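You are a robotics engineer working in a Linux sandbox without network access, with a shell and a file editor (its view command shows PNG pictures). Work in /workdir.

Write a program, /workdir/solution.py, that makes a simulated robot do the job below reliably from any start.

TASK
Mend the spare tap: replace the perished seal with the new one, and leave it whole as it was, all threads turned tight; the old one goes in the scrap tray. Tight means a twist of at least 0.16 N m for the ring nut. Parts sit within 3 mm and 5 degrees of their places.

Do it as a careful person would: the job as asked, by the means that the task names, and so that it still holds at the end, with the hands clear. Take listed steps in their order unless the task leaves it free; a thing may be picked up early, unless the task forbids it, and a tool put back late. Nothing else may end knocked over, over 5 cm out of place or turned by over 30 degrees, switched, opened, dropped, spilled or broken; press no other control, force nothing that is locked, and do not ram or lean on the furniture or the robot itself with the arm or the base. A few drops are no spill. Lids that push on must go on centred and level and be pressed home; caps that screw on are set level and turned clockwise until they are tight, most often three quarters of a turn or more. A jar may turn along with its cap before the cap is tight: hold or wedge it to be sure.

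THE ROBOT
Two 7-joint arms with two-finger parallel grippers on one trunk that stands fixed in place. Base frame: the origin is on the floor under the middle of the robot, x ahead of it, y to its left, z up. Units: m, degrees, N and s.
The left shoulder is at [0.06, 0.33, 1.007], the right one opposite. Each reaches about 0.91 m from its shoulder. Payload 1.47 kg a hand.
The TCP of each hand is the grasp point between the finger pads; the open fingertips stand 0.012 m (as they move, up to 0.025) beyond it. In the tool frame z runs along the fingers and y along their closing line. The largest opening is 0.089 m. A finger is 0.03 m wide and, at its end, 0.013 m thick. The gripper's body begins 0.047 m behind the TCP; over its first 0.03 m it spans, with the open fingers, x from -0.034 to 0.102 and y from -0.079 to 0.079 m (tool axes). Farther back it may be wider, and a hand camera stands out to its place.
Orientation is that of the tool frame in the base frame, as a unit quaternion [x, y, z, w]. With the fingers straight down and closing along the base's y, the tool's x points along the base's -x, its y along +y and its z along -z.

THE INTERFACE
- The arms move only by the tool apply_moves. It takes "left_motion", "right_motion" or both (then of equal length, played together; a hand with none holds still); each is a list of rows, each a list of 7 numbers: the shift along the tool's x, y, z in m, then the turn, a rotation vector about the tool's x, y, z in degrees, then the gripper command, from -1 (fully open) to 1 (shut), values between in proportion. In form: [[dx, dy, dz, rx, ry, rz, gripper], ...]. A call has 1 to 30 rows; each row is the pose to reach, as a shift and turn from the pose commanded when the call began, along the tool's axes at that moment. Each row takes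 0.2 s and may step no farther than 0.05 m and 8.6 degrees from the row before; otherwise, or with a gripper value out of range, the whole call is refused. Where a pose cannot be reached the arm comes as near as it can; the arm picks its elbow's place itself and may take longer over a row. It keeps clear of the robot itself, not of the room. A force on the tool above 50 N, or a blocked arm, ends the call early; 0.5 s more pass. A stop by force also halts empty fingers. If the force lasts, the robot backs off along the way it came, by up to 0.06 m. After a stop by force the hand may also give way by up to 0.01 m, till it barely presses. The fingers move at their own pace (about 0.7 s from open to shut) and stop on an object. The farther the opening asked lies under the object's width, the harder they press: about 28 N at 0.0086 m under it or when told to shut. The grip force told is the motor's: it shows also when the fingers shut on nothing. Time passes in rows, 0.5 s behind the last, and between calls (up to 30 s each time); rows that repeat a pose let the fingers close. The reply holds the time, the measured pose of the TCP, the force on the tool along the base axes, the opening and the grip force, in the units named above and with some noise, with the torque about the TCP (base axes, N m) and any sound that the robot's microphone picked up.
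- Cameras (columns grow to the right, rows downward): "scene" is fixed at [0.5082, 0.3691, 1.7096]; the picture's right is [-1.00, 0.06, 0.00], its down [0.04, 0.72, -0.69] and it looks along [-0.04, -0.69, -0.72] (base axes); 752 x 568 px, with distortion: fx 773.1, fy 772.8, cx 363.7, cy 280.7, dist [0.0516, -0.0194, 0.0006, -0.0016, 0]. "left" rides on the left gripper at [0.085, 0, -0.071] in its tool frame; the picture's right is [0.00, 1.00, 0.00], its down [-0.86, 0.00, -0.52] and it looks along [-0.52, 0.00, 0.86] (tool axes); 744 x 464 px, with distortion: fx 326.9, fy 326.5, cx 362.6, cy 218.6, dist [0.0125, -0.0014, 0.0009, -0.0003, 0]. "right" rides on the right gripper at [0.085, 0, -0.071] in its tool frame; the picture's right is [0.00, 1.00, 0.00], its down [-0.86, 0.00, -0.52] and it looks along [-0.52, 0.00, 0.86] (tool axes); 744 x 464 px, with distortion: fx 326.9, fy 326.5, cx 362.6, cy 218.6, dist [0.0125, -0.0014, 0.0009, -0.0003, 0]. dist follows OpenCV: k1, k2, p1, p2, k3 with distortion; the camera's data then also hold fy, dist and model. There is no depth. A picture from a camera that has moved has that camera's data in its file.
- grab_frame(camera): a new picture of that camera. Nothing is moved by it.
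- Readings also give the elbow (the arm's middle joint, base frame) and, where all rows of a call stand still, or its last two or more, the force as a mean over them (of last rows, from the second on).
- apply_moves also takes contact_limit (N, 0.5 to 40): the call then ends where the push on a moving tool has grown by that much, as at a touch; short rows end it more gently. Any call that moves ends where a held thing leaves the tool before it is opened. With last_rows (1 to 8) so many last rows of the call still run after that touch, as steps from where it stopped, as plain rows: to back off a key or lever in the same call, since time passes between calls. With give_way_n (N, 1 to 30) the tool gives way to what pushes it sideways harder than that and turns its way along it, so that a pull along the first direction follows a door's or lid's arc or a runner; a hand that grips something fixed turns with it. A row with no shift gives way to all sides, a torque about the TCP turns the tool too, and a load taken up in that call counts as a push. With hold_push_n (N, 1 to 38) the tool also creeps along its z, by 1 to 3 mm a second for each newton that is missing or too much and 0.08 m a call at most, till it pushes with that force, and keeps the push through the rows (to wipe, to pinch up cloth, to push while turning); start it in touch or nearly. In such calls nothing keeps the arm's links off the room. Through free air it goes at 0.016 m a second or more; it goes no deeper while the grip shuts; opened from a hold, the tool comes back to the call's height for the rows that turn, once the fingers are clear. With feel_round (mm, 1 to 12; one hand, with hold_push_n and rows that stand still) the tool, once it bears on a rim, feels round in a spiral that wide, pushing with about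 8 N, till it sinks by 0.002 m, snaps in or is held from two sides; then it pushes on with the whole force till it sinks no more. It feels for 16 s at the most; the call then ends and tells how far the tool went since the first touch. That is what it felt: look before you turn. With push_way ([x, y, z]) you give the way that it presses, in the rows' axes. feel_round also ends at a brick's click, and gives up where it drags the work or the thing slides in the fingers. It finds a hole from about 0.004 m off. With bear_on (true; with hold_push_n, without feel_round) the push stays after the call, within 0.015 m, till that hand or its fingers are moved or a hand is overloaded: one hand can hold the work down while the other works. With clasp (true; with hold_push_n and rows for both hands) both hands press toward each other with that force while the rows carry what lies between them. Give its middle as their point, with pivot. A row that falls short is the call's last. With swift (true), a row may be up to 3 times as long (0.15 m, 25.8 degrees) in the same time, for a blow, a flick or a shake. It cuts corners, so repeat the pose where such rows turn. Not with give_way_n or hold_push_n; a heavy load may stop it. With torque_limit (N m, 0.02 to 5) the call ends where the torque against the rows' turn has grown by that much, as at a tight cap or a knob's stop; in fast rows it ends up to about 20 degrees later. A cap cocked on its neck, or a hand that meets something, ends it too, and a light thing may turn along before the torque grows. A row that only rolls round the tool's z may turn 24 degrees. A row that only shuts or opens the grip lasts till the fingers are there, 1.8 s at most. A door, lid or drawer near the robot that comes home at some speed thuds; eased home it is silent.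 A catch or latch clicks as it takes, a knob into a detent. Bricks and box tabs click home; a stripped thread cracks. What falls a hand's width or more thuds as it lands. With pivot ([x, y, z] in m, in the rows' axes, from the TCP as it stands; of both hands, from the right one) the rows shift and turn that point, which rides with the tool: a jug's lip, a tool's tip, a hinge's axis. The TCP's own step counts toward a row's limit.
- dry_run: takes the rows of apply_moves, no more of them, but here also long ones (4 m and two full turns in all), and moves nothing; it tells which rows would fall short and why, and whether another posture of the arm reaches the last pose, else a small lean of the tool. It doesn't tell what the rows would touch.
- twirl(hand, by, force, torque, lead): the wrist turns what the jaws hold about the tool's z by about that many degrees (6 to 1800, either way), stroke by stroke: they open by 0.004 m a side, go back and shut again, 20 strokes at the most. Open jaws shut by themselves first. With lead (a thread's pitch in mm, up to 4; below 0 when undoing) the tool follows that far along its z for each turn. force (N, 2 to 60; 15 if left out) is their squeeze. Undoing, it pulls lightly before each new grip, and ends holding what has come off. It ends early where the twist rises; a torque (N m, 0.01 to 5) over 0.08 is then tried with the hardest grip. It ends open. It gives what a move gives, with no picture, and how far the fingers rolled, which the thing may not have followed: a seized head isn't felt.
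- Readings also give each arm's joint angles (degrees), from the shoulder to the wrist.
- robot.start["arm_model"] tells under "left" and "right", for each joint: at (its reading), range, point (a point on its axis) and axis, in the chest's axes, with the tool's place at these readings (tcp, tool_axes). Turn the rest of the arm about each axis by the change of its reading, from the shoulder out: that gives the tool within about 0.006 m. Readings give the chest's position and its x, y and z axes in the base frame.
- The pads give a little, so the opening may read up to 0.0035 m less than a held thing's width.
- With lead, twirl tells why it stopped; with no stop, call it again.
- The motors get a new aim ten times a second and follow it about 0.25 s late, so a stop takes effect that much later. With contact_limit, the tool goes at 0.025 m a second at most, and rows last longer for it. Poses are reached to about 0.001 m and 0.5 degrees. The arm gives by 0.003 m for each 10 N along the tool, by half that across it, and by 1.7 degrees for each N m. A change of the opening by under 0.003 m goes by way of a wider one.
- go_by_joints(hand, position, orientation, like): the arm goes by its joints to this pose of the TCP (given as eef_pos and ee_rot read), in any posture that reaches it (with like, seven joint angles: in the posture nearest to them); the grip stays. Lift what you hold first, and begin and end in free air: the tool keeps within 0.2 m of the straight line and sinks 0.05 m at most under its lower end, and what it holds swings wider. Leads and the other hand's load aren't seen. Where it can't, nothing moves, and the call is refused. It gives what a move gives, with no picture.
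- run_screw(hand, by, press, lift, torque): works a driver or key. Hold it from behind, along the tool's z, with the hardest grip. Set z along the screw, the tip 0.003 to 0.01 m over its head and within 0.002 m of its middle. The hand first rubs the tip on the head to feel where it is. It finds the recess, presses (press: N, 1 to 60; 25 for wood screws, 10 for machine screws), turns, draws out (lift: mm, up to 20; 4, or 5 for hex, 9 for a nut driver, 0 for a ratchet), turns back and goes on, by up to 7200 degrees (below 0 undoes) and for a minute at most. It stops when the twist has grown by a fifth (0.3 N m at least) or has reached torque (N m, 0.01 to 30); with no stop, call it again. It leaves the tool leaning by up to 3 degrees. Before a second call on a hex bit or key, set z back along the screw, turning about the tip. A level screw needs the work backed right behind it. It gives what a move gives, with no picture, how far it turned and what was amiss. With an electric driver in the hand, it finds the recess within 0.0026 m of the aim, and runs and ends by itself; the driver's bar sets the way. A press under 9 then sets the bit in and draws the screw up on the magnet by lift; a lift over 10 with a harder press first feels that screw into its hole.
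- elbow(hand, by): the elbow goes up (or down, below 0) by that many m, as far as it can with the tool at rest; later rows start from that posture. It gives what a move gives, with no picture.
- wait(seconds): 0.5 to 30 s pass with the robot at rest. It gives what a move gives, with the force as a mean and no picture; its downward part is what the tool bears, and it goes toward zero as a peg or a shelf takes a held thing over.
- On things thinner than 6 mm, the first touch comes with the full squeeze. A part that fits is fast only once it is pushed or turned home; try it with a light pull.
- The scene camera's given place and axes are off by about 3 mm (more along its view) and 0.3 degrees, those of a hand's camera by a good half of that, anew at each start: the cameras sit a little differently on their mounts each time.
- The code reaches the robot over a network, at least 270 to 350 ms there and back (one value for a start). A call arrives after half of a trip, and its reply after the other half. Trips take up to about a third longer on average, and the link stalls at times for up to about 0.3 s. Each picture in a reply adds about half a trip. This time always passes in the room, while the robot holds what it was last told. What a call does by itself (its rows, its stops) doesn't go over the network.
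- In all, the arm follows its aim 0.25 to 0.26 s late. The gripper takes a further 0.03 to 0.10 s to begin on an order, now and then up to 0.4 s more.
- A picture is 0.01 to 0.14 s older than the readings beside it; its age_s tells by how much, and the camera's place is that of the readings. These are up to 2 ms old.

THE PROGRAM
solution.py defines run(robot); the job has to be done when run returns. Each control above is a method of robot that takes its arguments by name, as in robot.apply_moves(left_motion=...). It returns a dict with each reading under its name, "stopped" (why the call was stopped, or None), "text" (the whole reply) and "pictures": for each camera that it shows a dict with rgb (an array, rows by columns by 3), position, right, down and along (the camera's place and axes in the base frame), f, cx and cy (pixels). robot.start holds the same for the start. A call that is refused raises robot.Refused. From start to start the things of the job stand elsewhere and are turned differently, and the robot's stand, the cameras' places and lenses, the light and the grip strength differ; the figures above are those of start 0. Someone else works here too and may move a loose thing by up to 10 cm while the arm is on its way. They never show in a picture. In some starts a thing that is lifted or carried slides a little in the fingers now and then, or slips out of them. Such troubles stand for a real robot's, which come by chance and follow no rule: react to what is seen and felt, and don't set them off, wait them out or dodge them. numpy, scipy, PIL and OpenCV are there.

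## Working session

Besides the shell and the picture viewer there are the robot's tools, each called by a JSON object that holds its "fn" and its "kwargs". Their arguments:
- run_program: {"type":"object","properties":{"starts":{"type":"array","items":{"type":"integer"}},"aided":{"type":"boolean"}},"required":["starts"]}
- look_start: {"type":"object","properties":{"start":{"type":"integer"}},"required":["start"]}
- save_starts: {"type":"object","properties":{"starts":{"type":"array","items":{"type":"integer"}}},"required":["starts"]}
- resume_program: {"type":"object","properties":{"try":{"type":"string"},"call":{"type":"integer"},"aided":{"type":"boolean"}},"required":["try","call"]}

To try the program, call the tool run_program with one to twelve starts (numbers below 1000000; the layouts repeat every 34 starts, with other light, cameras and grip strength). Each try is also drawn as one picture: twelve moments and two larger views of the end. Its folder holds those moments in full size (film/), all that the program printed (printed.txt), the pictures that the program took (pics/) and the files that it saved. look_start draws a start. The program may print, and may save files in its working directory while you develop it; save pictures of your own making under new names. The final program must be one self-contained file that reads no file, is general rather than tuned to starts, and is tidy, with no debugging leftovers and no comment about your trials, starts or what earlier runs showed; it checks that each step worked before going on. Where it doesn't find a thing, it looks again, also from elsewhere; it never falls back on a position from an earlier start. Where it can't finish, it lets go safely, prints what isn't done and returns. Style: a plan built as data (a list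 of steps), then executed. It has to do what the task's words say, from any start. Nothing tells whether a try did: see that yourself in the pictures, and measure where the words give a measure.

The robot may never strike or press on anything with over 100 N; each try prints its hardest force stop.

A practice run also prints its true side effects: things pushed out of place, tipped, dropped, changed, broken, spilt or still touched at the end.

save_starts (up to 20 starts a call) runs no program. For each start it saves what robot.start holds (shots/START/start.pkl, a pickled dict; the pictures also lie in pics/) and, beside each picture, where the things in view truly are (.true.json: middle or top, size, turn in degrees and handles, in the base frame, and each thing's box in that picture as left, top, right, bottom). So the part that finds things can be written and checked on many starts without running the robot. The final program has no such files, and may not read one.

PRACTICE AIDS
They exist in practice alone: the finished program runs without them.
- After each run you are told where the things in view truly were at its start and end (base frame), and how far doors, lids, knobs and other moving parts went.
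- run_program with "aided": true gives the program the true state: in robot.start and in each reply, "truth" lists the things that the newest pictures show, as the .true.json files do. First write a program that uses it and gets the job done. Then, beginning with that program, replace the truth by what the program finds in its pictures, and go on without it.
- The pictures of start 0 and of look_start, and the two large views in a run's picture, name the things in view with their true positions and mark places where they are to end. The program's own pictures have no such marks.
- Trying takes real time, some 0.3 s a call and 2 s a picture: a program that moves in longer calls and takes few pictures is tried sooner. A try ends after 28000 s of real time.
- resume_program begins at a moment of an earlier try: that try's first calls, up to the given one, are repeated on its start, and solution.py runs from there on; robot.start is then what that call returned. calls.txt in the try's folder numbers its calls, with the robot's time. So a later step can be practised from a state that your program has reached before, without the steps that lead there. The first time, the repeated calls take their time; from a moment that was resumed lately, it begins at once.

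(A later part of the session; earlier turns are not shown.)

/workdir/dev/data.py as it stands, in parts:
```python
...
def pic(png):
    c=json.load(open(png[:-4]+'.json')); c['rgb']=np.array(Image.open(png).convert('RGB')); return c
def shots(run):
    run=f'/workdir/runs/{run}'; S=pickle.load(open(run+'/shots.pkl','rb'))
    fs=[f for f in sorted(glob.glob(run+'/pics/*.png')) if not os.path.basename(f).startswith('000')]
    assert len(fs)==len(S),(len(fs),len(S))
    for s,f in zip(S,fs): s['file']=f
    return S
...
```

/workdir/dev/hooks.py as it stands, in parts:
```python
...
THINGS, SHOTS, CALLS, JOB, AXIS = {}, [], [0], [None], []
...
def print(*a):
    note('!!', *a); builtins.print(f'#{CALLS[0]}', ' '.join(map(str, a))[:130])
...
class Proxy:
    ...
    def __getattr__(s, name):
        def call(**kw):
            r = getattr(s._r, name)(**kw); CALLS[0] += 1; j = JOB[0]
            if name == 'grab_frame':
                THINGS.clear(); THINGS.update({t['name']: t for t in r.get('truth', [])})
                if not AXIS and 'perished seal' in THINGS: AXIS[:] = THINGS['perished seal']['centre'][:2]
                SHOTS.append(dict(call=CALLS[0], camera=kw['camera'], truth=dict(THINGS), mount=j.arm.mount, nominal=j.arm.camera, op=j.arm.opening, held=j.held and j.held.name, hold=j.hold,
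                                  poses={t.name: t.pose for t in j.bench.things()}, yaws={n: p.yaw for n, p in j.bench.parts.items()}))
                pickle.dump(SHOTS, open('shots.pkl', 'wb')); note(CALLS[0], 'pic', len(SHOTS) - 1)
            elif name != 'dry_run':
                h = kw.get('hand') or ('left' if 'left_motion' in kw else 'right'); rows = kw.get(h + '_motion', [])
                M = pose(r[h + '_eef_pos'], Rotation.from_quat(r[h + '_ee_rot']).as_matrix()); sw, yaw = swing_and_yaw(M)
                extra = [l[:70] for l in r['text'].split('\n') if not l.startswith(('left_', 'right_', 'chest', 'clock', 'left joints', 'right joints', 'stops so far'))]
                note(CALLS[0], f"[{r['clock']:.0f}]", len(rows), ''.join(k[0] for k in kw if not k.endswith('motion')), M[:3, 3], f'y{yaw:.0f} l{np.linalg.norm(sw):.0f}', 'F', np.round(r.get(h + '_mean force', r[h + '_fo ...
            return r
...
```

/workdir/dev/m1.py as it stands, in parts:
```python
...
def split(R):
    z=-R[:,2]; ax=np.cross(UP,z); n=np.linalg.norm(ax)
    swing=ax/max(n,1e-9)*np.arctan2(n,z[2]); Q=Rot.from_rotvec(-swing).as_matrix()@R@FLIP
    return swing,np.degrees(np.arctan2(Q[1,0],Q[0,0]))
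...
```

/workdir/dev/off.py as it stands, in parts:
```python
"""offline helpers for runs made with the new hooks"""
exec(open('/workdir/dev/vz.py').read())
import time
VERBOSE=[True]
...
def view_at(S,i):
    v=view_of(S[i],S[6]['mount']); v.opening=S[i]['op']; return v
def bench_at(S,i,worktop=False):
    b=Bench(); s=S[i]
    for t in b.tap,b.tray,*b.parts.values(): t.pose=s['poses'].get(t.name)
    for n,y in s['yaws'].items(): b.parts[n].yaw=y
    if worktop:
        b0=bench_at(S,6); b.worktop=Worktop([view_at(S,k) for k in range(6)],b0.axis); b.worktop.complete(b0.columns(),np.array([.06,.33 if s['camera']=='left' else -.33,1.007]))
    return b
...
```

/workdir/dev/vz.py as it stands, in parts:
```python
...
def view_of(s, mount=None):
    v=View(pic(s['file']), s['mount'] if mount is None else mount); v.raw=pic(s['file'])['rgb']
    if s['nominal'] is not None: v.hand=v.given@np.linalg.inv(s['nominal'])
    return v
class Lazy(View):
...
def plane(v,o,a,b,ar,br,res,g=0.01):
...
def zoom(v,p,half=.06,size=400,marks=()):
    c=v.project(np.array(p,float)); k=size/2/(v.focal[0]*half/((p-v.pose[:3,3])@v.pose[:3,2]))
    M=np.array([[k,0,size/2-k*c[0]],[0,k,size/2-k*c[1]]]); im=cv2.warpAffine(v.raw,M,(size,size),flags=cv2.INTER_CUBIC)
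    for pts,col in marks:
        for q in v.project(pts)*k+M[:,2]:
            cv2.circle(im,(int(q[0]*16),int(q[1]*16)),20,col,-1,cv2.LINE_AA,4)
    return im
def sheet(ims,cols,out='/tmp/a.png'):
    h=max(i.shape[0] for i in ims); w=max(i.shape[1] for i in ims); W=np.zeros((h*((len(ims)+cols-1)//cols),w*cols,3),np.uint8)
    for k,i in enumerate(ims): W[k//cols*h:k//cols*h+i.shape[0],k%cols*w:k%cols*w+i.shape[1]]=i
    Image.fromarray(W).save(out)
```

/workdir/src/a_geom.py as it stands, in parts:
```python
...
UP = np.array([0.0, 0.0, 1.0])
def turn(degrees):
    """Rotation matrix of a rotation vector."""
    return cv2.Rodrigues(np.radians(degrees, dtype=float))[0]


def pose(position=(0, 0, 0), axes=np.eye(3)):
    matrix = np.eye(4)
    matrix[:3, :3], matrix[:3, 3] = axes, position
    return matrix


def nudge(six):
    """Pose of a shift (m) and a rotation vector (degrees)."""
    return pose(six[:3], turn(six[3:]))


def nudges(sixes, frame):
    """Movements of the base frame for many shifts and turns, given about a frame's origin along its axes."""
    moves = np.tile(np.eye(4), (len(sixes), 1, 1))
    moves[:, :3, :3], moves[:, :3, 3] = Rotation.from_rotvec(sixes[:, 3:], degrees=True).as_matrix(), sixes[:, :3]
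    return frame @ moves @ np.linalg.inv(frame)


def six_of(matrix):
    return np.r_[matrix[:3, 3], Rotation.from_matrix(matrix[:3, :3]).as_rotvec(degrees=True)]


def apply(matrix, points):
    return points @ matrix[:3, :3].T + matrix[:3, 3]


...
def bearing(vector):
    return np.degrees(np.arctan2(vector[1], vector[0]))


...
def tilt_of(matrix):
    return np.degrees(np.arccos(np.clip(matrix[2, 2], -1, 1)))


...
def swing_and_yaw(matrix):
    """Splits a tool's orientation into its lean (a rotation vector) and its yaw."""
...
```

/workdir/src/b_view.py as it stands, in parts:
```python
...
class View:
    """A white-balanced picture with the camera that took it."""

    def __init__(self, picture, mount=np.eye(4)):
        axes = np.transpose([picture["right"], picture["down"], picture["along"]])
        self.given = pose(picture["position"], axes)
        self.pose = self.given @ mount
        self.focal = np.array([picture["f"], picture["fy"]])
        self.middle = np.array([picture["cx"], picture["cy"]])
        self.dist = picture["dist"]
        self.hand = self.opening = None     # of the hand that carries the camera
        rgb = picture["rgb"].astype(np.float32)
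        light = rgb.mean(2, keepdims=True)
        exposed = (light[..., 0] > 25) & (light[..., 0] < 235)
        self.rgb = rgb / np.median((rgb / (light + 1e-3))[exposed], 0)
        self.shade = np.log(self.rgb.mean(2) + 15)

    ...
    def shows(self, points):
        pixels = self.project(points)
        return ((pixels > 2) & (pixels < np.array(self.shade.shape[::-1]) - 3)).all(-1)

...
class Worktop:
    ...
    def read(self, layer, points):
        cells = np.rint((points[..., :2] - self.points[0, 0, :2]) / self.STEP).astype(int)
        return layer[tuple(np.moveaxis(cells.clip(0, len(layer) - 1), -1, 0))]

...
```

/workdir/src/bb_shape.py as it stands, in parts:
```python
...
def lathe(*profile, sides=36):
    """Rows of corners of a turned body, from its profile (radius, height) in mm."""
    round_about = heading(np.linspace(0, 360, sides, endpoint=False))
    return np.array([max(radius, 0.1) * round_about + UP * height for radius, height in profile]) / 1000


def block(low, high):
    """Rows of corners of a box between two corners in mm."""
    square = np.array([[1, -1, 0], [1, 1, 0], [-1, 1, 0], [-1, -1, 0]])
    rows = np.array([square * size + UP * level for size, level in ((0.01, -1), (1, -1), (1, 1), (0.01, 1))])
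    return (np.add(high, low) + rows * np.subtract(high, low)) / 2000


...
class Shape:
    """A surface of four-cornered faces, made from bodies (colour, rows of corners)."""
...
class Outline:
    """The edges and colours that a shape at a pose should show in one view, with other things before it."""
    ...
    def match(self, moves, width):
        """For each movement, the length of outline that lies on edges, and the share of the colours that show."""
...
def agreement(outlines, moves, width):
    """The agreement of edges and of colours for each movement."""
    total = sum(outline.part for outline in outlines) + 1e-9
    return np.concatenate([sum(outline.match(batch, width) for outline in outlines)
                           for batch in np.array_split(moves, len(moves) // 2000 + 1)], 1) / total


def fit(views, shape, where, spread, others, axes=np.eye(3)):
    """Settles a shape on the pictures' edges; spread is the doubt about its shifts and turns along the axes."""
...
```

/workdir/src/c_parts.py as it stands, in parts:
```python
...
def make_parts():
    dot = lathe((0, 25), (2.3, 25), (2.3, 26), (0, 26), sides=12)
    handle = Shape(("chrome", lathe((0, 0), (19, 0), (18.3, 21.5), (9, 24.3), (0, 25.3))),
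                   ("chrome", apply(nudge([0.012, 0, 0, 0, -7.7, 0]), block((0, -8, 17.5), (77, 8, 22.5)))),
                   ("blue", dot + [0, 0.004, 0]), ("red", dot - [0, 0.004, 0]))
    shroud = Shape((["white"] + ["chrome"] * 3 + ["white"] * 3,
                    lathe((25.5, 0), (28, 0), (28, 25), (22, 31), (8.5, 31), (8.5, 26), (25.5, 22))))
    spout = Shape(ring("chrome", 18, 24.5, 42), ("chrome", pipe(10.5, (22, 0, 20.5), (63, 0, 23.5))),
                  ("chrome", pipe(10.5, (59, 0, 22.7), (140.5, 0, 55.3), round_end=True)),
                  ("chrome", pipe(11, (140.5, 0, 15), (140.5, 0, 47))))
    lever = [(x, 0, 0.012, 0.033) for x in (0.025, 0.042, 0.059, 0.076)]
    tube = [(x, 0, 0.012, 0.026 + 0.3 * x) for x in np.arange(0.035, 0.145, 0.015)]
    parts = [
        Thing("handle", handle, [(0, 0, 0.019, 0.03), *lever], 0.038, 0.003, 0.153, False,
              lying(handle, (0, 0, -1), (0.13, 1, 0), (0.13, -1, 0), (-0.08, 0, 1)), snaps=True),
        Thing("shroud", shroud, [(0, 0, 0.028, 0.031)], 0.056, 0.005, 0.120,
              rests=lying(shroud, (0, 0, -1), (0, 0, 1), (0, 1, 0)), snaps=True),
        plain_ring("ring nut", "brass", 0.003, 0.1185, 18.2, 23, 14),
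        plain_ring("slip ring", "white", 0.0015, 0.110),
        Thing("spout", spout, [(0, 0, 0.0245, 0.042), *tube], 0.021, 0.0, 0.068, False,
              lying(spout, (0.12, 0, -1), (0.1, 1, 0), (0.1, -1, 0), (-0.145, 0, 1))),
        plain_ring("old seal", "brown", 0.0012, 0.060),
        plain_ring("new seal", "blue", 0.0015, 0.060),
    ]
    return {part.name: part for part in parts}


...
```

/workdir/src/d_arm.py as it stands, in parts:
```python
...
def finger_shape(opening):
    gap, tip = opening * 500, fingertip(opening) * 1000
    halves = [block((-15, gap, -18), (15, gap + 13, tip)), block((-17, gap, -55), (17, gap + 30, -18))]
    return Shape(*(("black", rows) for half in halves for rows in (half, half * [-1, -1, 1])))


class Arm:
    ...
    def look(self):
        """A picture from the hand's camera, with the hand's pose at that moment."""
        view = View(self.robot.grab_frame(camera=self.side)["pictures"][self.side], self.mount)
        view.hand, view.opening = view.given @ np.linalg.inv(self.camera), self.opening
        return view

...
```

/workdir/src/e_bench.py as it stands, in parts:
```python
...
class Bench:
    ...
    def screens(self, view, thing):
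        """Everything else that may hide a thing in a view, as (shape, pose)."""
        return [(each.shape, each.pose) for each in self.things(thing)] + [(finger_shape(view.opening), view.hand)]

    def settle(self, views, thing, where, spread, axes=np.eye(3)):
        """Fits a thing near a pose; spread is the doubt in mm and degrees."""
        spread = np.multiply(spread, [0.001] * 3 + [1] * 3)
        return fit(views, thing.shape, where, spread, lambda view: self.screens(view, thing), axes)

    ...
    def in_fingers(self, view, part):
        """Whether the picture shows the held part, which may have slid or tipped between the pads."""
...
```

```bash
cd /workdir; export OMP_NUM_THREADS=1; cat > /tmp/t4.py <<'EOF'
exec(open('/workdir/dev/off.py').read())
S=shots('018_start101'); ims=[]
for i in 58,59:
    b=bench_at(S,i); v=view_at(S,i); h=b.parts['handle']; prior=v.hand@S[58]['hold']; est=v.hand@S[i+1]['hold']
    for P,c in (prior,(0,255,0)),(est,(255,0,0)):
        o=Outline(v,h.shape,P,b.screens(v,h)); print(i,agreement([o],np.eye(4)[None],0).ravel())
        ims.append(zoom(v,apply(prior,np.array([.02,0,.02])),.045,480,[(o.marks,c)]))
    for sp in [1.5,.7,1,0,0,2],[2.5,.7,2.5,1.25,5,2.5]:
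        s=b.settle([v],h,prior,sp,v.hand[:3,:3]); print(sp,s.edges,s.colour,six_of(np.linalg.inv(prior)@s.pose))
sheet(ims,2)
EOF
python3 /tmp/t4.py
```

```text
58 [0.1877 0.8005]
58 [0.5005 0.7536]
[1.5, 0.7, 1, 0, 0, 2] 0.41349026371887515 0.7631343794450184 [-0.0001 -0.0013  0.0003 -0.0036  0.0042 -0.7357]
[2.5, 0.7, 2.5, 1.25, 5, 2.5] 0.5606362431264281 0.7699797686400944 [-0.0011 -0.001   0.      0.8502  2.0711 -0.2998]
59 [0.1361 0.5731]
59 [0.4327 0.703 ]
[1.5, 0.7, 1, 0, 0, 2] 0.4488289936117181 0.5661043439587014 [-0.0002 -0.0012  0.0001  0.0013 -0.0016  0.2762]
[2.5, 0.7, 2.5, 1.25, 5, 2.5] 0.479466038196241 0.5724046169177522 [-0.0012 -0.0009 -0.      0.0593  2.04    0.2761]
```

View /tmp/a.png

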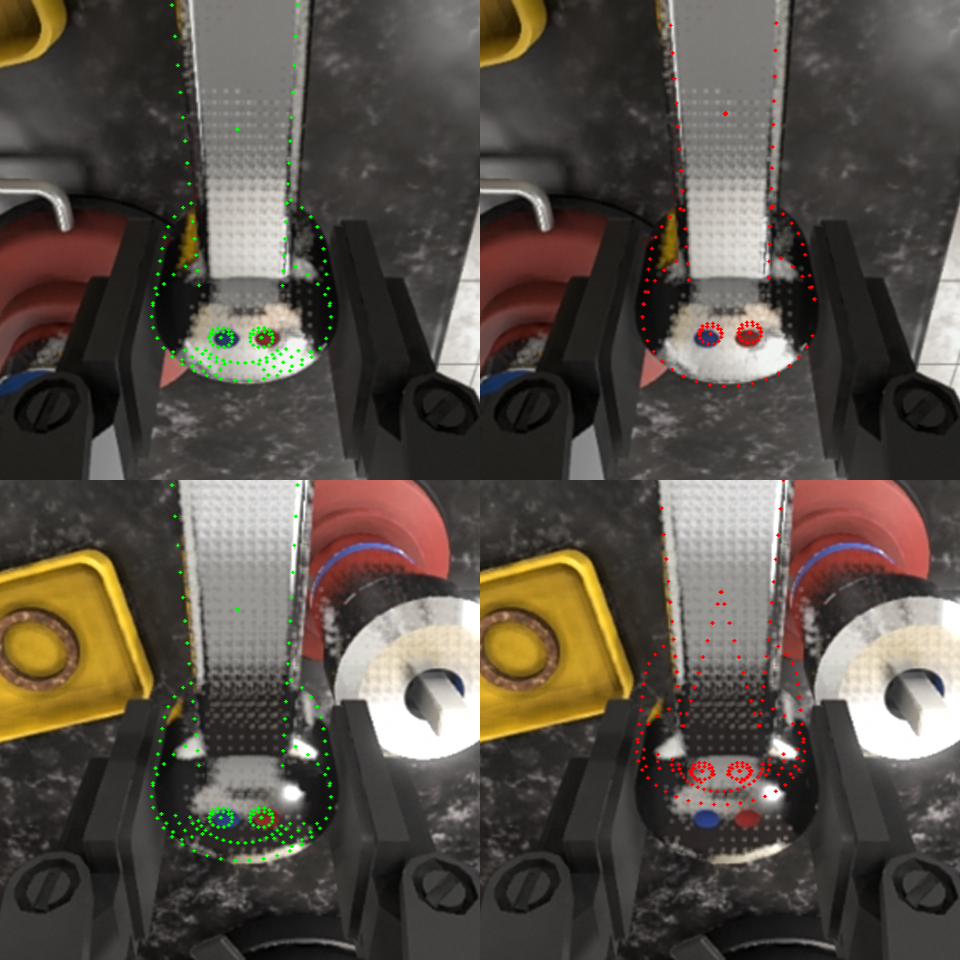

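```bash
cd /workdir; export OMP_NUM_THREADS=1; cat >> dev/off.py <<'EOF'
import re, functools
@functools.lru_cache(None)
def bias(run):
    S=shots(run); A=[];Y=[]; last=None
    for l in open(f'/workdir/runs/{run}/log.txt').read().split('\n'):
        m=re.match(r'\d+ \[\d+\] \d+ \w* \[([^\]]*)\]',l)
        if m: last=np.array(m[1].split(),float)
        m=re.match(r'\d+ pic (\d+)',l)
        if m:
            s=S[int(m[1])]; v=Lazy(s,np.eye(4),s['nominal']); A.append(np.c_[v.hand[:3,:3],np.eye(3)]); Y.append(v.given[:3,3]-last)
    x=np.linalg.lstsq(np.vstack(A),np.hstack(Y),rcond=None)[0]; return x[:3],x[3:]
def view_fixed(run,S,i):
    """a view of an older run, in the frame of the readings"""
    C,b=bias(run); v=view_at(S,i); v.given=pose(-b)@v.given; v.pose=pose(-b)@v.pose; N=S[i]['nominal'].copy(); N[:3,3]=C; v.hand=v.given@np.linalg.inv(N); return v
EOF
cat > /tmp/t4.py <<'EOF'
exec(open('/workdir/dev/off.py').read())
ims=[]
for run in '018_start101','018_start134','017_start58':
  S=shots(run)
  for i,s in enumerate(S):
    if s['held']=='handle' and 'tap handle' in s['truth'] and s['truth']['tap handle'].get('tilt',0)<2 and len(ims)<6 and i>20:
        t=s['truth']['tap handle']; v=view_fixed(run,S,i); R=turn(UP*swing_and_yaw(v.hand)[1]); P=pose(np.array(t['centre'])-R@[.034,0,.0165],R)
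        L=P@nudge([0.012,0,0,0,-7.7,0]); print(run,i,t['centre'],t['size'] if 'size' in t else t)
        ims.append(plane(v,apply(L,np.array([0,0,.0225])),L[:3,1],L[:3,0],(-.016,.016),(-.005,.085),.00013,.004))
sheet(ims,6)
EOF
python3 /tmp/t4.py
```

```text
018_start101 58 [0.467, -0.192, 1.004] [0.038, 0.106, 0.033]
018_start101 66 [0.505, -0.115, 1.091] [0.038, 0.106, 0.033]
018_start101 67 [0.506, -0.06, 1.093] [0.038, 0.106, 0.033]
018_start101 68 [0.505, -0.115, 1.092] [0.038, 0.106, 0.033]
018_start134 55 [0.687, -0.344, 0.995] [0.038, 0.106, 0.033]
018_start134 56 [0.556, -0.166, 1.092] [0.038, 0.106, 0.033]
```

View /tmp/a.png

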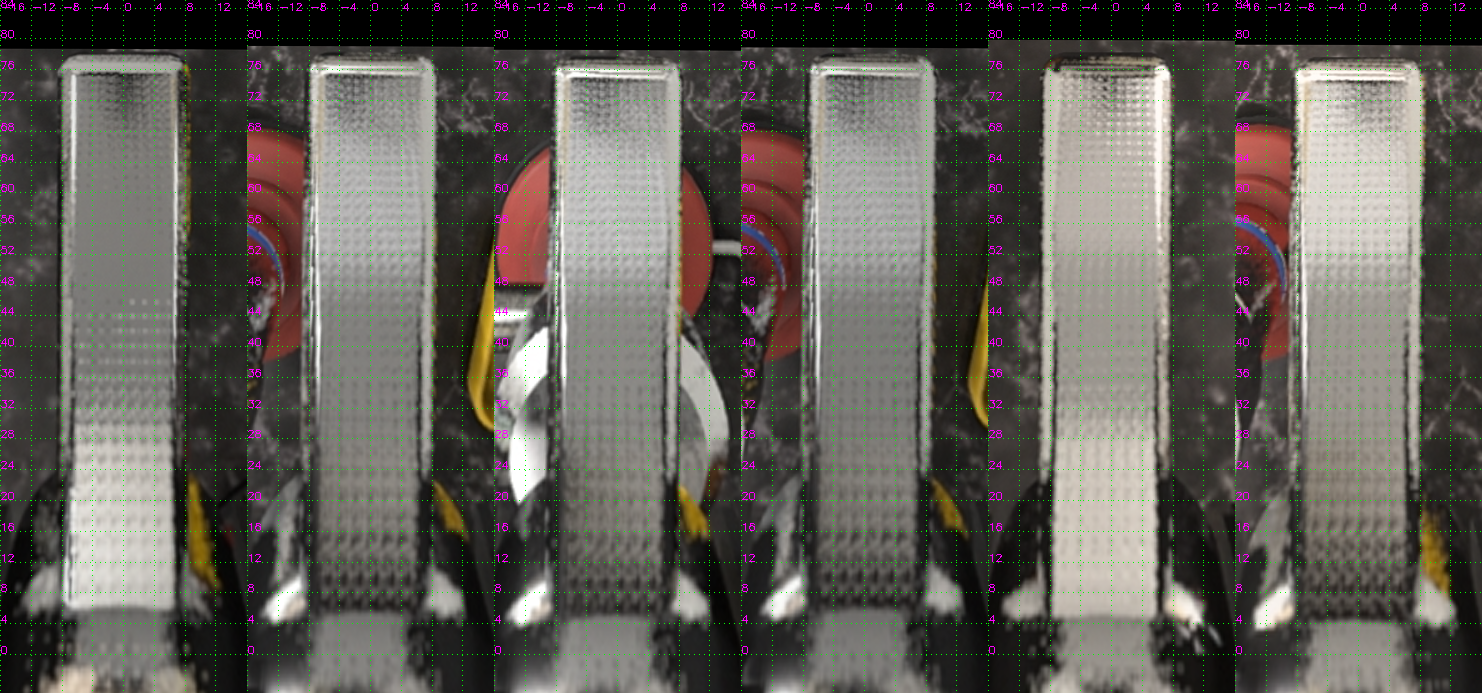

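```bash
cd /workdir; export OMP_NUM_THREADS=1 OPENBLAS_NUM_THREADS=1; python3 - <<'EOF'
def sub(f,a,b,n=1):
    s=open(f).read(); assert s.count(a)>=1,(f,a); open(f,'w').write(s.replace(a,b,n))
sub('src/d_arm.py','''        """A picture from the hand's camera, with the hand's pose at that moment."""
        view = View(self.robot.grab_frame(camera=self.side)["pictures"][self.side], self.mount)
        view.hand, view.opening = view.given @ np.linalg.inv(self.camera), self.opening
''','''        """A picture from the hand's camera, placed by the arm's own readings so that eye and hand agree."""
        self.reply = {**self.reply, **self.robot.grab_frame(camera=self.side)}
        view = View(self.reply["pictures"][self.side])
        view.hand, view.opening = self.measured, self.opening
        view.given = view.hand @ self.camera
        view.pose = view.given @ self.mount
''')
sub('src/b_view.py','picture, mount=np.eye(4)):','picture):')
sub('src/b_view.py','''        self.given = pose(picture["position"], axes)
        self.pose = self.given @ mount
''','''        self.pose = self.given = pose(picture["position"], axes)     # as it truly is, and as it is said to be
''')
sub('src/bb_shape.py','''def block(low, high):
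    """Rows of corners of a box between two corners in mm."""
    square = np.array([[1, -1, 0], [1, 1, 0], [-1, 1, 0], [-1, -1, 0]])
    rows = np.array([square * size + UP * level for size, level in ((0.01, -1), (1, -1), (1, 1), (0.01, 1))])
    return (np.add(high, low) + rows * np.subtract(high, low)) / 2000
''','''def block(low, high, chamfer=0):
    """Rows of corners of a box between two corners in mm; its top may be chamfered."""
    square, half = np.array([[1, -1, 0], [1, 1, 0], [-1, 1, 0], [-1, -1, 0]]), np.subtract(high, low) / 2
    top = [(half, half[2] - chamfer), (half - chamfer, half[2])] if chamfer else [(half, half[2])]
    levels = (half / 100, -half[2]), (half, -half[2]), *top, (half / 100, half[2])
    return (np.array([square * size + UP * level for size, level in levels]) + half + low) / 1000
''')
sub('src/c_parts.py','block((0, -8, 17.5), (77, 8, 22.5))','block((0, -8.1, 17.5), (77, 8.1, 22.6), 1.5)')
sub('dev/vz.py',"""    v=View(pic(s['file']), s['mount'] if mount is None else mount); v.raw=pic(s['file'])['rgb']
""","""    v=View(pic(s['file'])); v.raw=pic(s['file'])['rgb']
    if s.get('hand') is not None: v.given=s['hand']@s['nominal']
    v.pose=v.given@(s['mount'] if mount is None else mount)
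""")
sub('dev/hooks.py',"SHOTS.append(dict(call","h = kw['camera']\n                SHOTS.append(dict(hand=pose(r[h + '_eef_pos'], Rotation.from_quat(r[h + '_ee_rot']).as_matrix()) if h + '_eef_pos' in r else None, call")
EOF
cat > dev/thold.py <<'EOF'
exec(open('/workdir/dev/off.py').read()); VERBOSE[0]=False
TRUE = {'handle': 'tap handle', 'shroud': 'tap shroud', 'ring nut': 'ring nut', 'slip ring': 'slip ring', 'spout': 'swivel spout', 'old seal': 'perished seal', 'new seal': 'new seal'}
OFF = {'handle': [.034, 0, .0165], 'spout': [.0635, 0, .033]}
rng=np.random.default_rng(1); names=sys.argv[1].split(','); res={}
for run in sys.argv[2:]:
  S=shots(run)
  for i,s in enumerate(S[:-1]):
    n=s['held']
    if n not in names or TRUE[n] not in s['truth']: continue
    t=s['truth'][TRUE[n]]
    if t.get('tilt',0)>1.5: continue
    b=bench_at(S,i); v=view_fixed(run,S,i) if s.get('hand') is None else view_at(S,i); p=b.parts[n]
    if n=='old seal' and s['poses'][n][2,3]<1.05: continue
    R=turn(UP*bearing((v.hand@s['hold'])[:3,0])); P=pose(np.array(t['centre'])-R@OFF.get(n,[0,0,p.bulk[0][3]/2]),R)
    out=[]
    for k in range(3):
        pads=v.hand@pose(UP*.018)
        six=np.r_[rng.normal(0,.0004,3),0,0,0] if k==0 else np.array([rng.normal(0,.001*k),0,rng.uniform(0,-.003*k),0,rng.choice([-1,1])*rng.uniform(4,6)*k,0])
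        p.pose=nudges(six[None],pads)[0]@P; ok=b.in_fingers(v,p); e=(p.pose-P)[:3,3]*1e3; tl=tilt_of(p.pose)
        out.append(f"{'' if ok else 'X'}{np.linalg.norm(e):.1f}/{tl:.0f}"); res.setdefault((n,k),[]).append((np.linalg.norm(e),tl))
    print(run[-3:],i,n,*out,end=' | ',flush=True)
print()
for k,r in res.items(): r=np.array(r); print(k,len(r),'median',np.median(r,0).round(1),'bad',((r[:,0]>3)|(r[:,1]>3.5)).sum())
EOF
(python3 dev/thold.py "shroud,ring nut,slip ring,new seal" 018_start101 018_start134 > /tmp/o1.txt &) ; time python3 dev/thold.py handle,spout 018_start101 018_start134 018_start108 017_start58 017_start100; cat /tmp/o1.txt
```

```text
Traceback (most recent call last):
  File "/workdir/dev/thold.py", line 18, in <module>
    six=np.r_[rng.normal(0,.0004,3),0,0,0] if k==0 else np.array([rng.normal(0,.001*k),0,rng.uniform(0,-.003*k),0,rng.choice([-1,1])*rng.uniform(4,6)*k,0])
                                                                                         ~~~~~~~~~~~^^^^^^^^^^^
  File "numpy/random/_generator.pyx", line 1098, in numpy.random._generator.Generator.uniform
  File "numpy/random/_common.pyx", line 635, in numpy.random._common.cont
  File "numpy/random/_common.pyx", line 433, in numpy.random._common.check_constraint
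ValueError: high - low < 0
Traceback (most recent call last):
  File "/workdir/dev/thold.py", line 18, in <module>
    six=np.r_[rng.normal(0,.0004,3),0,0,0] if k==0 else np.array([rng.normal(0,.001*k),0,rng.uniform(0,-.003*k),0,rng.choice([-1,1])*rng.uniform(4,6)*k,0])
                                                                                         ~~~~~~~~~~~^^^^^^^^^^^
  File "numpy/random/_generator.pyx", line 1098, in numpy.random._generator.Generator.uniform
  File "numpy/random/_common.pyx", line 635, in numpy.random._common.cont
  File "numpy/random/_common.pyx", line 433, in numpy.random._common.check_constraint
ValueError: high - low < 0

real	0m2.215s
user	0m2.085s
sys	0m0.155s
```

```bash
cd /workdir; export OMP_NUM_THREADS=1 OPENBLAS_NUM_THREADS=1; sed -i 's/rng.uniform(0,-.003\*k)/-rng.uniform(0,.003*k)/' dev/thold.py
(python3 dev/thold.py "shroud,ring nut,slip ring,new seal" 018_start101 018_start134 > /tmp/o1.txt &) ; time python3 dev/thold.py handle,spout 018_start101 018_start134 018_start108 017_start58; cat /tmp/o1.txt
```

```text
101 7 handle 0.3/0 3.4/6 1.8/4 | 101 19 spout 1.0/0 1.0/0 1.1/0 | 101 35 spout 0.5/0 1.3/2 1.0/1 | 101 58 handle 0.7/0 3.0/4 5.8/8 | 101 66 handle 0.4/0 2.6/5 1.9/4 | 101 67 handle 0.9/0 0.8/0 0.9/2 | 101 68 handle 0.5/0 X2.7/4 0.6/2 | 134 7 handle 0.6/0 X1.7/5 2.0/4 | 134 19 spout 1.5/0 1.5/0 1.5/1 | 134 32 spout 0.6/0 1.2/1 1.1/1 | 134 33 spout 1.4/0 2.0/1 2.0/1 | 134 55 handle 1.1/0 3.2/5 2.2/2 | 134 56 handle 1.2/4 1.6/4 1.3/4 | 108 7 handle 1.6/4 2.4/5 1.6/4 | 108 19 spout 0.5/0 0.7/0 0.5/0 | t58 7 handle 1.8/4 1.8/4 1.8/4 | t58 19 spout 0.7/0 0.6/0 0.7/0 | t58 36 spout 0.6/0 0.7/0 0.8/0 | t58 37 spout 0.8/0 0.9/0 0.8/0 | t58 38 spout 1.4/0 4.0/5 2.2/2 | t58 39 spout 1.6/0 4.0/5 2.2/2 | t58 57 handle 1.1/0 2.2/4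 1.7/3 | t58 58 handle 1.1/0 2.1/5 1.9/4 | t58 59 handle 1.4/4 1.4/4 1.6/4 | t58 60 handle 0.9/0 2.1/5 0.5/1 | 
('handle', 0) 14 median [1. 0.] bad 4
('handle', 1) 14 median [2.1 4.5] bad 13
('handle', 2) 14 median [1.7 3.8] bad 9
('spout', 0) 11 median [0.8 0. ] bad 0
('spout', 1) 11 median [1.2 0.5] bad 2
('spout', 2) 11 median [1.1 0.6] bad 0
101 10 shroud 0.4/0 0.7/0 0.6/0 | 101 13 ring nut 0.9/0 1.4/1 1.4/1 | 101 16 slip ring 1.5/0 2.4/5 1.8/3 | 101 30 new seal 0.0/0 1.7/3 1.7/3 | 101 31 new seal 1.3/0 0.9/3 1.0/3 | 101 38 slip ring 0.4/0 1.2/2 1.1/2 | 101 39 slip ring 0.7/0 1.3/2 1.3/2 | 101 41 slip ring 0.7/0 0.9/0 0.9/0 | 101 44 ring nut 1.6/0 2.9/1 3.2/2 | 101 45 ring nut 0.4/0 2.8/2 2.9/2 | 101 54 shroud 0.7/0 0.8/0 0.8/0 | 101 55 shroud 0.5/0 0.5/0 0.6/0 | 134 10 shroud 0.6/0 0.6/0 0.7/0 | 134 13 ring nut 0.7/0 1.6/1 1.7/1 | 134 16 slip ring 1.8/0 1.7/5 0.6/3 | 134 26 new seal 0.7/0 0.8/2 0.8/2 | 134 27 new seal 0.6/0 0.9/3 0.9/3 | 134 40 slip ring 1.4/0 1.0/1 1.0/1 | 134 41 slip ring 1.0/0 1.1/2 1.0/2 | 134 44 ring nut 0.8/0 2.1/1 2.1/1 | 134 45 ring nut 0.8/0 2.1/1 2.0/1 | 134 51 shroud 1.4/0 1.2/0 1.2/0 | 134 52 shroud 1.0/0 1.0/0 1.0/0 | 
('shroud', 0) 6 median [0.7 0. ] bad 0
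('shroud', 1) 6 median [0.7 0.3] bad 0
('shroud', 2) 6 median [0.7 0.3] bad 0
('ring nut', 0) 6 median [0.8 0. ] bad 0
('ring nut', 1) 6 median [2.1 1.1] bad 0
('ring nut', 2) 6 median [2.1 1.1] bad 1
('slip ring', 0) 7 median [1. 0.] bad 0
('slip ring', 1) 7 median [1.2 1.9] bad 2
('slip ring', 2) 7 median [1.  1.9] bad 0
('new seal', 0) 4 median [0.6 0. ] bad 0
('new seal', 1) 4 median [0.9 2.8] bad 0
('new seal', 2) 4 median [0.9 2.7] bad 0
real	1m21.276s
user	1m21.613s
sys	0m1.054s
```

```bash
cd /workdir; export OMP_NUM_THREADS=1 OPENBLAS_NUM_THREADS=1; cat > /tmp/t5.py <<'EOF'
exec(open('/workdir/dev/off.py').read()); VERBOSE[0]=False
D=[]
for run in '018_start101 018_start134 018_start108 017_start58 017_start67 017_start100'.split():
  S=shots(run)
  for i,s in enumerate(S[:-1]):
    if s['held']=='handle' and 'tap handle' in s['truth'] and s['truth']['tap handle'].get('tilt',0)<1.5:
        t=s['truth']['tap handle']; v=view_fixed(run,S,i); R=turn(UP*swing_and_yaw(v.hand)[1]); P=pose(np.array(t['centre'])-R@[.034,0,.0165],R)
        D.append((v,P)); print(run,i,(six_of(np.linalg.inv(v.hand)@P)[:3]*1e3).round(1),t.get('tilt'))
def make(p):
    slope,top,hw,ch,L=p
    dot = lathe((0, 25), (2.3, 25), (2.3, 26), (0, 26), sides=12)
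    return Shape(("chrome", lathe((0, 0), (19, 0), (18.3, 21.5), (9, 24.3), (0, 25.3))),("chrome", apply(nudge([0.012, 0, 0, 0, -slope, 0]), block((0, -hw, top-5), (L, hw, top),ch))),("blue", dot + [0, 0.004, 0]), ("red", dot - [0, 0.004, 0]))
def score(p,Ps):
    sh=make(p); return np.mean([agreement([Outline(v,sh,P,[(finger_shape(v.opening),v.hand)])],np.eye(4)[None],0)[0,0] for (v,_),P in zip(D,Ps)])
p=np.array([7.7,22.6,8.1,1.5,77])
for it in range(2):
    sh=make(p); F=[fit([v],sh,P,[.0004,.0005,.0002,0,0,1],lambda v:[(finger_shape(v.opening),v.hand)],P[:3,:3]) for v,P in D]; Ps=[f.pose for f in F]
    print(np.mean([f.edges for f in F]),np.mean([six_of(np.linalg.inv(P)@Q) for (v,P),Q in zip(D,Ps)],0))
    best=score(p,Ps)
    for sc in 1,.5:
      for k,st in list(enumerate([.5,.5,.15,.2,.4]))*2:
        for sg in 1,-1:
            q=p.copy(); q[k]+=sg*st*sc; x=score(q,Ps)
            if x>best: best,p=x,q
    print(p,best,flush=True)
sh=make(p)
for v,P in D:
    f=fit([v],sh,P,[.0025,.0007,.0025,1.25,5,2.5],lambda v:[(finger_shape(v.opening),v.hand)],P[:3,:3]); s=six_of(np.linalg.inv(P)@f.pose); print(round(f.edges,2),(s[:3]*1e3).round(1),s[3:].round(1))
EOF
time python3 /tmp/t5.py
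```

```text
018_start101 7 [-1.2  0.3 27.8] 0
018_start101 58 [ 1.5  0.1 26.1] 1
018_start101 66 [ 1.1 -0.7 26.2] 1
018_start101 67 [ 1.6 -0.9 26.1] 1
018_start101 68 [ 1.2 -0.1 25.6] 1
018_start134 7 [-1.4 -0.1 26.9] 0
018_start134 55 [ 1.3 -0.8 27.9] 0
018_start134 56 [ 2.  -0.5 27.9] 0
018_start108 7 [ 0.7  0.1 28. ] 0
017_start58 7 [-0.6  0.2 27.5] 0
017_start58 57 [-0.7 -0.5 27. ] 0
017_start58 58 [-0.7 -0.5 26.7] 0
017_start58 59 [-0.6 -0.5 26.9] 0
017_start58 60 [-0.7 -0.4 27.1] 0
017_start67 7 [-1.1 -0.1 27.5] 0
017_start100 7 [-2.1  0.3 27.3] 1
0.3823254849373007 [-0.0002 -0.0004 -0.0001  0.      0.      0.3375]
[ 7.7   22.6    8.175  1.5   77.   ] 0.39376287119416914
0.4002029128406046 [-0.0002 -0.0004 -0.0001  0.      0.      0.3824]
[ 7.7   22.6    8.175  1.5   77.   ] 0.4002029128406046
0.41 [ 1.6 -0.1 -0. ] [-0.6 -2.9  0. ]
0.47 [ 0.1  0.  -1.1] [ 0.5 -0.2  0.6]
0.39 [-0.6 -0.4  0. ] [-0.7  0.7 -0. ]
0.4 [-0.4 -1.  -0. ] [-0.  -0.2  0.4]
0.4 [-0.3 -0.3 -0.4] [-0.4  0.1  0.4]
0.42 [ 0.8 -0.3  0. ] [-0.3 -1.7 -0.7]
0.46 [ 1.6 -1.1  0.7] [-0.2 -1.9  0.4]
0.41 [ 0.3 -0.4 -0.2] [ 0.2 -2.6  0.1]
0.47 [ 1.2 -0.3  0.2] [-0.5 -3.4 -0.5]
0.43 [ 1.5 -0.2 -0.1] [-0.7 -3.2 -0.6]
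0.48 [ 1.  -0.9 -0.4] [-0.3 -2.5  0.9]
0.41 [ 0.2 -0.7 -0.6] [ 0.2 -1.4  1.3]
0.38 [ 1.5 -0.8 -0.1] [-0.6 -3.3  0.8]
0.41 [ 0.1 -0.6 -0.3] [-0.  -1.2  0.9]
0.44 [ 0.6 -0.6 -0.2] [ 0.5 -2.6  0.1]
0.41 [ 0.3  0.  -0.1] [-0.3 -1.5 -0.5]
real	0m24.164s
user	0m23.354s
sys	0m1.104s
```

```bash
cd /workdir; export OMP_NUM_THREADS=1 OPENBLAS_NUM_THREADS=1; cat > /tmp/t6.py <<'EOF'
exec(open('/tmp/t5.py').read().split("p=np.array")[0].replace("print(run,i","(run,i"))
for ch in 0,:
  sh=make([7.7,22.5,8,ch,77])
  for v,P in D:
    o=lambda v:[(finger_shape(v.opening),v.hand)]
    f0=fit([v],sh,P,[.0015,.0007,.001,0,0,2],o,P[:3,:3]); out=[round(f0.edges,2),(six_of(np.linalg.inv(P)@f0.pose)[:3]*1e3).round(1)]
    for k in 2.5,5,8:
        f=fit([v],sh,P,[k/1e3,.0007,k/1e3,k/2,2*k,k],o,P[:3,:3]); s=six_of(np.linalg.inv(P)@f.pose); out+=['|',round(f.edges,2),(s[[0,2]]*1e3).round(1),s[4].round(1)]
    print(*out)
EOF
python3 /tmp/t6.py > /tmp/o1.txt & sed 's/for ch in 0,/for ch in 1.5,/; s/22.5,8,ch/22.6,8.15,ch/' /tmp/t6.py > /tmp/t7.py; python3 /tmp/t7.py; wait; echo; cat /tmp/o1.txt
```

```text
0.39 [-0.2  0.1 -0.3] | 0.39 [ 1.1 -0.1] -2.2 | 0.4 [ 1.5 -0.2] -3.4 | 0.39 [ 1.6 -0.1] -3.3
0.45 [ 0.  -0.2 -0.9] | 0.45 [ 0.3 -1.1] -0.4 | 0.43 [ 0.7 -0.7] -0.4 | 0.4 [ 0.2 -1.1] -0.2
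0.37 [-0.2 -0.1 -0. ] | 0.38 [-0.5  0.1] 0.6 | 0.38 [ 0.7 -0.1] -1.3 | 0.32 [ 0.4 -0.3] -1.6
0.39 [-0.6 -1.1  0. ] | 0.38 [-0.6 -0.1] -0.0 | 0.39 [-0.4 -0.2] -0.4 | 0.38 [-0.2 -0.2] -0.7
0.38 [-0.2 -0.1 -0.4] | 0.39 [-0.2 -0.4] 0.0 | 0.38 [-0.1 -0.5] -0.2 | 0.37 [ 0.1 -0.6] -0.7
0.39 [-0.4 -0.4 -0.1] | 0.4 [0.9 0. ] -2.0 | 0.39 [ 1.  -0.1] -2.1 | 0.39 [ 1.  -0.1] -2.1
0.41 [ 0.  -1.1  0.2] | 0.45 [1.7 0.7] -2.0 | 0.44 [1.7 0.6] -2.1 | 0.44 [1.8 0.5] -2.3
0.36 [-1.3 -0.5 -0.2] | 0.4 [ 0.5 -0.1] -2.7 | 0.39 [ 0.8 -0.1] -3.2 | 0.39 [ 0.9 -0.2] -3.4
0.4 [-0.9 -0.  -0.2] | 0.45 [1.3 0.3] -3.6 | 0.45 [1.3 0.2] -3.6 | 0.45 [1.2 0.2] -3.4
0.37 [-0.7  0.  -0.4] | 0.42 [ 1.6 -0.1] -3.4 | 0.42 [ 1.6 -0. ] -3.4 | 0.42 [ 1.6 -0.1] -3.4
0.45 [-0.5 -0.8 -0.5] | 0.47 [ 1.2 -0.3] -2.8 | 0.47 [ 1.2 -0.2] -2.8 | 0.45 [ 1.2 -0.2] -2.7
0.39 [-0.7 -0.7 -0.8] | 0.39 [ 0.2 -0.6] -1.5 | 0.39 [ 0.4 -0.7] -1.8 | 0.39 [ 0.3 -0.7] -1.6
0.34 [-0.9 -0.7 -0.8] | 0.36 [ 1.1 -0.3] -2.9 | 0.38 [ 1.2 -0.3] -3.7 | 0.37 [ 1.2 -0.4] -3.6
0.38 [-0.7 -0.7 -0.6] | 0.4 [ 0.2 -0.4] -1.3 | 0.4 [ 0.1 -0.4] -1.2 | 0.39 [ 0.2 -0.4] -1.4
0.39 [-0.9 -0.7 -0.2] | 0.42 [ 0.7 -0.3] -2.7 | 0.42 [ 0.7 -0.2] -2.8 | 0.42 [ 0.7 -0.2] -2.8
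0.37 [-0.5 -0.2 -0.4] | 0.39 [ 0.4 -0.1] -1.5 | 0.35 [ 0.6 -0.1] -2.2 | 0.39 [ 0.5 -0.1] -1.7

0.45 [ 0.   0.2 -0.1] | 0.47 [ 0.3 -0.6] -1.4 | 0.46 [ 0.3 -0.6] -1.3 | 0.46 [ 0.2 -0.6] -1.2
0.47 [ 0.9 -0.2 -0.2] | 0.56 [-1.1 -1.4] 2.1 | 0.56 [-1.1 -1.5] 2.1 | 0.56 [-1.1 -1.5] 2.1
0.48 [ 0.1 -0.6  0.4] | 0.51 [-1.3 -0.6] 1.6 | 0.49 [-1.3 -0.6] 1.7 | 0.43 [-1.7 -1. ] 2.1
0.48 [-0.5 -0.9 -0. ] | 0.48 [ 0.1 -0.4] -1.0 | 0.4 [-0.3 -5.1] -1.6 | 0.43 [ 1.2 -6.7] -3.1
0.47 [-0.1  0.1 -0.1] | 0.5 [ 0.6 -0.7] -1.1 | 0.5 [ 0.5 -0.8] -1.2 | 0.49 [-2.  -1.3] 2.8
0.42 [-0.1 -0.4  0. ] | 0.45 [-1.8 -0.9] 2.1 | 0.41 [ 0.2 -6.8] -3.5 | 0.41 [ 0.2 -6.7] -3.5
0.53 [ 0.7 -1.1  1. ] | 0.57 [1.2 0.9] -0.9 | 0.56 [-1.5 -0.3] 4.3 | 0.53 [-1.7 -0.5] 4.2
0.46 [-0.  -0.5  1. ] | 0.51 [1.  0.4] -1.7 | 0.37 [ 3.4 -8.2] -6.8 | 0.38 [ 3.9 -9. ] -7.6
0.45 [-0.6 -0.1 -0.1] | 0.48 [-2.2 -0.6] 3.1 | 0.47 [-2.3 -0.6] 3.1 | 0.44 [ 1.3 -6.2] -3.3
0.45 [ 0.3 -0.1  0.3] | 0.47 [-1.5 -0.7] 2.1 | 0.39 [-1.  -5.1] -1.8 | 0.44 [-0.9 -6.2] -2.7
0.47 [ 0.5 -0.8  0.3] | 0.53 [-1.  -0.5] 2.5 | 0.55 [-1.7 -1. ] 2.1 | 0.49 [-1.2 -0.7] 2.6
0.45 [ 0.2 -0.7  0. ] | 0.37 [-1.2 -1.4] 2.5 | 0.45 [-0.  -5.3] -1.5 | 0.45 [-0.1 -5.3] -1.5
0.44 [ 0.  -0.6  0.1] | 0.44 [ 0.3 -0.7] -1.9 | 0.48 [-2.3 -1.3] 1.8 | 0.45 [-0.3 -5.2] -1.5
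0.44 [ 0.3 -0.7  0.4] | 0.44 [-1.9 -0.6] 4.0 | 0.45 [-0.2 -5. ] -1.2 | 0.45 [-0.3 -5. ] -1.1
0.49 [-0.1 -0.6  0.4] | 0.49 [-0.3 -0.6] -1.3 | 0.46 [-2.1 -0.9] 1.8 | 0.43 [-0.5 -3.9] -0.9
0.48 [-0.3 -0.1  0. ] | 0.49 [-0.2 -0.6] -0.9 | 0.48 [-0.1 -0.4] -0.8 | 0.42 [ 0.3 -6. ] -2.7
```

```bash
cd /workdir; export OMP_NUM_THREADS=1 OPENBLAS_NUM_THREADS=1; cat > /tmp/t6.py <<'EOF'
exec(open('/tmp/t5.py').read().split("p=np.array")[0].replace("print(run,i","(run,i"))
for p in eval(sys.argv[1]):
  sh=make(p); A=[];B=[]
  for v,P in D:
    o=lambda v:[(finger_shape(v.opening),v.hand)]
    for L,sp in (A,[.0015,.0007,.001,0,0,2]),(B,[.004,.0007,.004,2,8,4]):
        f=fit([v],sh,P,sp,o,P[:3,:3]); s=six_of(np.linalg.inv(P)@f.pose); L.append([f.edges,s[0]*1e3,s[2]*1e3,s[4]])
  print(p,np.mean(A,0)[:3].round(2),np.std(A,0)[1:3].round(1),'|',np.mean(B,0).round(2),np.std(B,0)[1:].round(1),flush=True)
EOF
python3 /tmp/t6.py "[8.2,22.6,8.15,1.5,78],[8.7,22.6,8.15,1.5,78],[8.7,22.3,8.15,1.2,77.5],[9,22,8.1,1.5,78],[8.2,22.6,8.3,1.8,78]" > /tmp/o1.txt & python3 /tmp/t6.py "[7.7,22.6,8.3,1.5,78],[8.2,22.6,8.3,1.5,78],[8.2,22.6,8.2,1.2,78],[8.2,22.6,8.1,1.0,78],[9.5,21.5,8.1,1.3,77.5]"; wait; cat /tmp/o1.txt
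```

```text
[7.7, 22.6, 8.3, 1.5, 78] [ 0.4  -1.19 -0.79] [0.5 0.4] | [ 0.42 -0.57 -1.02 -1.57] [0.6 0.4 1.1]
[8.2, 22.6, 8.3, 1.5, 78] [ 0.41 -0.99 -0.64] [0.5 0.4] | [ 0.42 -0.66 -0.81 -0.85] [0.6 0.4 1.2]
[8.2, 22.6, 8.2, 1.2, 78] [ 0.42 -1.09 -0.86] [0.6 0.5] | [ 0.44 -0.64 -0.77 -0.85] [1.4 0.5 2.3]
[8.2, 22.6, 8.1, 1.0, 78] [ 0.4  -0.88 -0.75] [0.5 0.6] | [ 0.44 -0.28 -0.68 -0.98] [1.5 0.6 2.7]
[9.5, 21.5, 8.1, 1.3, 77.5] [ 0.41 -0.13 -0.03] [0.5 0.4] | [ 0.43  0.31 -0.15 -0.81] [1.1 0.6 1.8]
[8.2, 22.6, 8.15, 1.5, 78] [ 0.4  -0.97 -0.62] [0.5 0.4] | [ 0.42  0.05 -0.75 -2.06] [0.9 0.4 1.7]
[8.7, 22.6, 8.15, 1.5, 78] [ 0.41 -0.72 -0.54] [0.5 0.5] | [ 0.42 -0.02 -0.58 -1.43] [0.8 0.4 1.6]
[8.7, 22.3, 8.15, 1.2, 77.5] [ 0.43 -0.46 -0.42] [0.6 0.4] | [ 0.44 -0.11 -0.28 -0.4 ] [1.4 0.6 2.2]
[9, 22, 8.1, 1.5, 78] [ 0.39 -0.7  -0.46] [0.5 0.3] | [ 0.41  0.86 -0.35 -2.87] [0.9 0.5 1.6]
[8.2, 22.6, 8.3, 1.8, 78] [ 0.37 -0.91 -0.66] [0.5 0.4] | [ 0.4   0.9  -0.41 -3.19] [0.6 0.5 1.1]
```

```bash
cd /workdir; export OMP_NUM_THREADS=1 OPENBLAS_NUM_THREADS=1; python3 /tmp/t6.py "[8.4,22.2,8.3,1.5,77],[8.7,22.2,8.3,1.4,77]" > /tmp/o1.txt &
cat > /tmp/t8.py <<'EOF'
exec(open('/workdir/dev/off.py').read()); VERBOSE[0]=False
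src=open('/tmp/t5.py').read(); exec(src[src.index('def make'):src.index('def score')])
for run in '018_start101 018_start134 018_start108 017_start58'.split():
  S=shots(run)
  for i,s in enumerate(S[:-1]):
    P=s['poses'].get('handle')
    if i>5 and s['held'] is None and (np.abs(S[i+1]['poses']['handle']-P).max()>1e-5) and S[i+1]['held'] in (None,'handle'):
        b=bench_at(S,i); v=view_at(S,i); h=b.parts['handle']; out=[]
        if not v.shows(h.middle): continue
        for p in [7.7,22.5,8,0,77],[8.4,22.2,8.3,1.5,77]:
            h.shape=make(p); f=b.settle([v],h,P,[2.5,2.5,.7,0,0,3]); out+=[np.round([f.edges,f.colour,f.merit],2),(f.pose[:3,3]*1e3).round(1)]
        print(run[-3:],i,*out)
EOF
python3 /tmp/t8.py; wait; cat /tmp/o1.txt
```

```text
101 6 [0.52 0.74 0.82] [ 540.3  -59.4 1053.6] [0.48 0.7  0.76] [ 540.5  -59.2 1053.1]
101 8 [0.65 0.89 1.  ] [ 467.  -156.4  899.5] [0.58 0.89 0.93] [ 467.3 -156.6  899.9]
101 57 [0.66 0.98 1.05] [ 467.3 -156.1  899.5] [0.61 0.97 1.  ] [ 467.4 -156.2  899.7]
101 63 [0.5  0.93 0.87] [ 470.5 -161.5  892.5] [0.43 0.93 0.8 ] [ 470.8 -161.6  892.4]
101 64 [0.57 0.88 0.92] [ 466.3 -152.8  906.1] [0.52 0.88 0.87] [ 466.4 -153.1  906.4]
101 69 [0.51 0.65 0.77] [ 541.1  -59.6 1052.8] [0.44 0.6  0.68] [ 540.7  -59.4 1052.5]
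101 70 [0.55 0.81 0.87] [ 539.9  -59.7 1052.4] [0.49 0.79 0.8 ] [ 541.2  -59.  1054.8]
134 6 [0.55 0.84 0.88] [ 588.9 -110.6 1054.5] [0.47 0.81 0.8 ] [ 588.7 -110.3 1054.5]
134 8 [0.7  0.99 1.09] [ 658.  -361.4  900.7] [0.51 0.98 0.9 ] [ 658.  -361.3  900.6]
134 54 [0.7  0.99 1.09] [ 658.  -361.4  900.4] [0.52 0.98 0.92] [ 658.1 -361.3  900.3]
134 57 [0.51 0.84 0.85] [ 589.  -110.6 1054.4] [0.47 0.8  0.79] [ 589.5 -110.4 1053.8]
134 58 [0.51 0.99 0.91] [ 590.1 -111.4 1053.8] [0.42 0.97 0.81] [ 589.9 -111.8 1054.7]
108 6 [0.52 0.83 0.86] [ 540.6 -160.1 1051.6] [0.44 0.81 0.76] [ 540.9 -160.2 1051.3]
108 8 [0.76 0.99 1.16] [ 649.8 -281.8  899.8] [0.56 0.99 0.96] [ 649.9 -281.7  899.8]
t58 6 [0.49 0.83 0.82] [ 531.   303.7 1053. ] [0.44 0.8  0.76] [ 530.7  304.2 1053.3]
t58 8 [0.73 0.98 1.12] [586.7 433.9 899.9] [0.62 0.98 1.01] [586.9 434.1 900.1]
t58 56 [0.71 0.97 1.1 ] [586.7 433.9 899.7] [0.61 0.98 1.  ] [586.9 434.  900. ]
t58 61 [0.55 0.84 0.89] [ 529.6  303.1 1054.4] [0.43 0.83 0.77] [ 529.7  303.4 1053.9]
t58 62 [0.5  0.99 0.9 ] [ 530.   303.  1055.3] [0.46 0.97 0.84] [ 529.8  303.1 1054.2]
[8.4, 22.2, 8.3, 1.5, 77] [ 0.4  -0.17 -0.08] [0.4 0.4] | [ 0.42  0.27 -0.04 -0.67] [0.9 0.5 1.6]
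[8.7, 22.2, 8.3, 1.4, 77] [ 0.42 -0.   -0.05] [0.4 0.4] | [ 0.42 -0.19 -0.07  0.37] [0.8 0.5 1.4]
```

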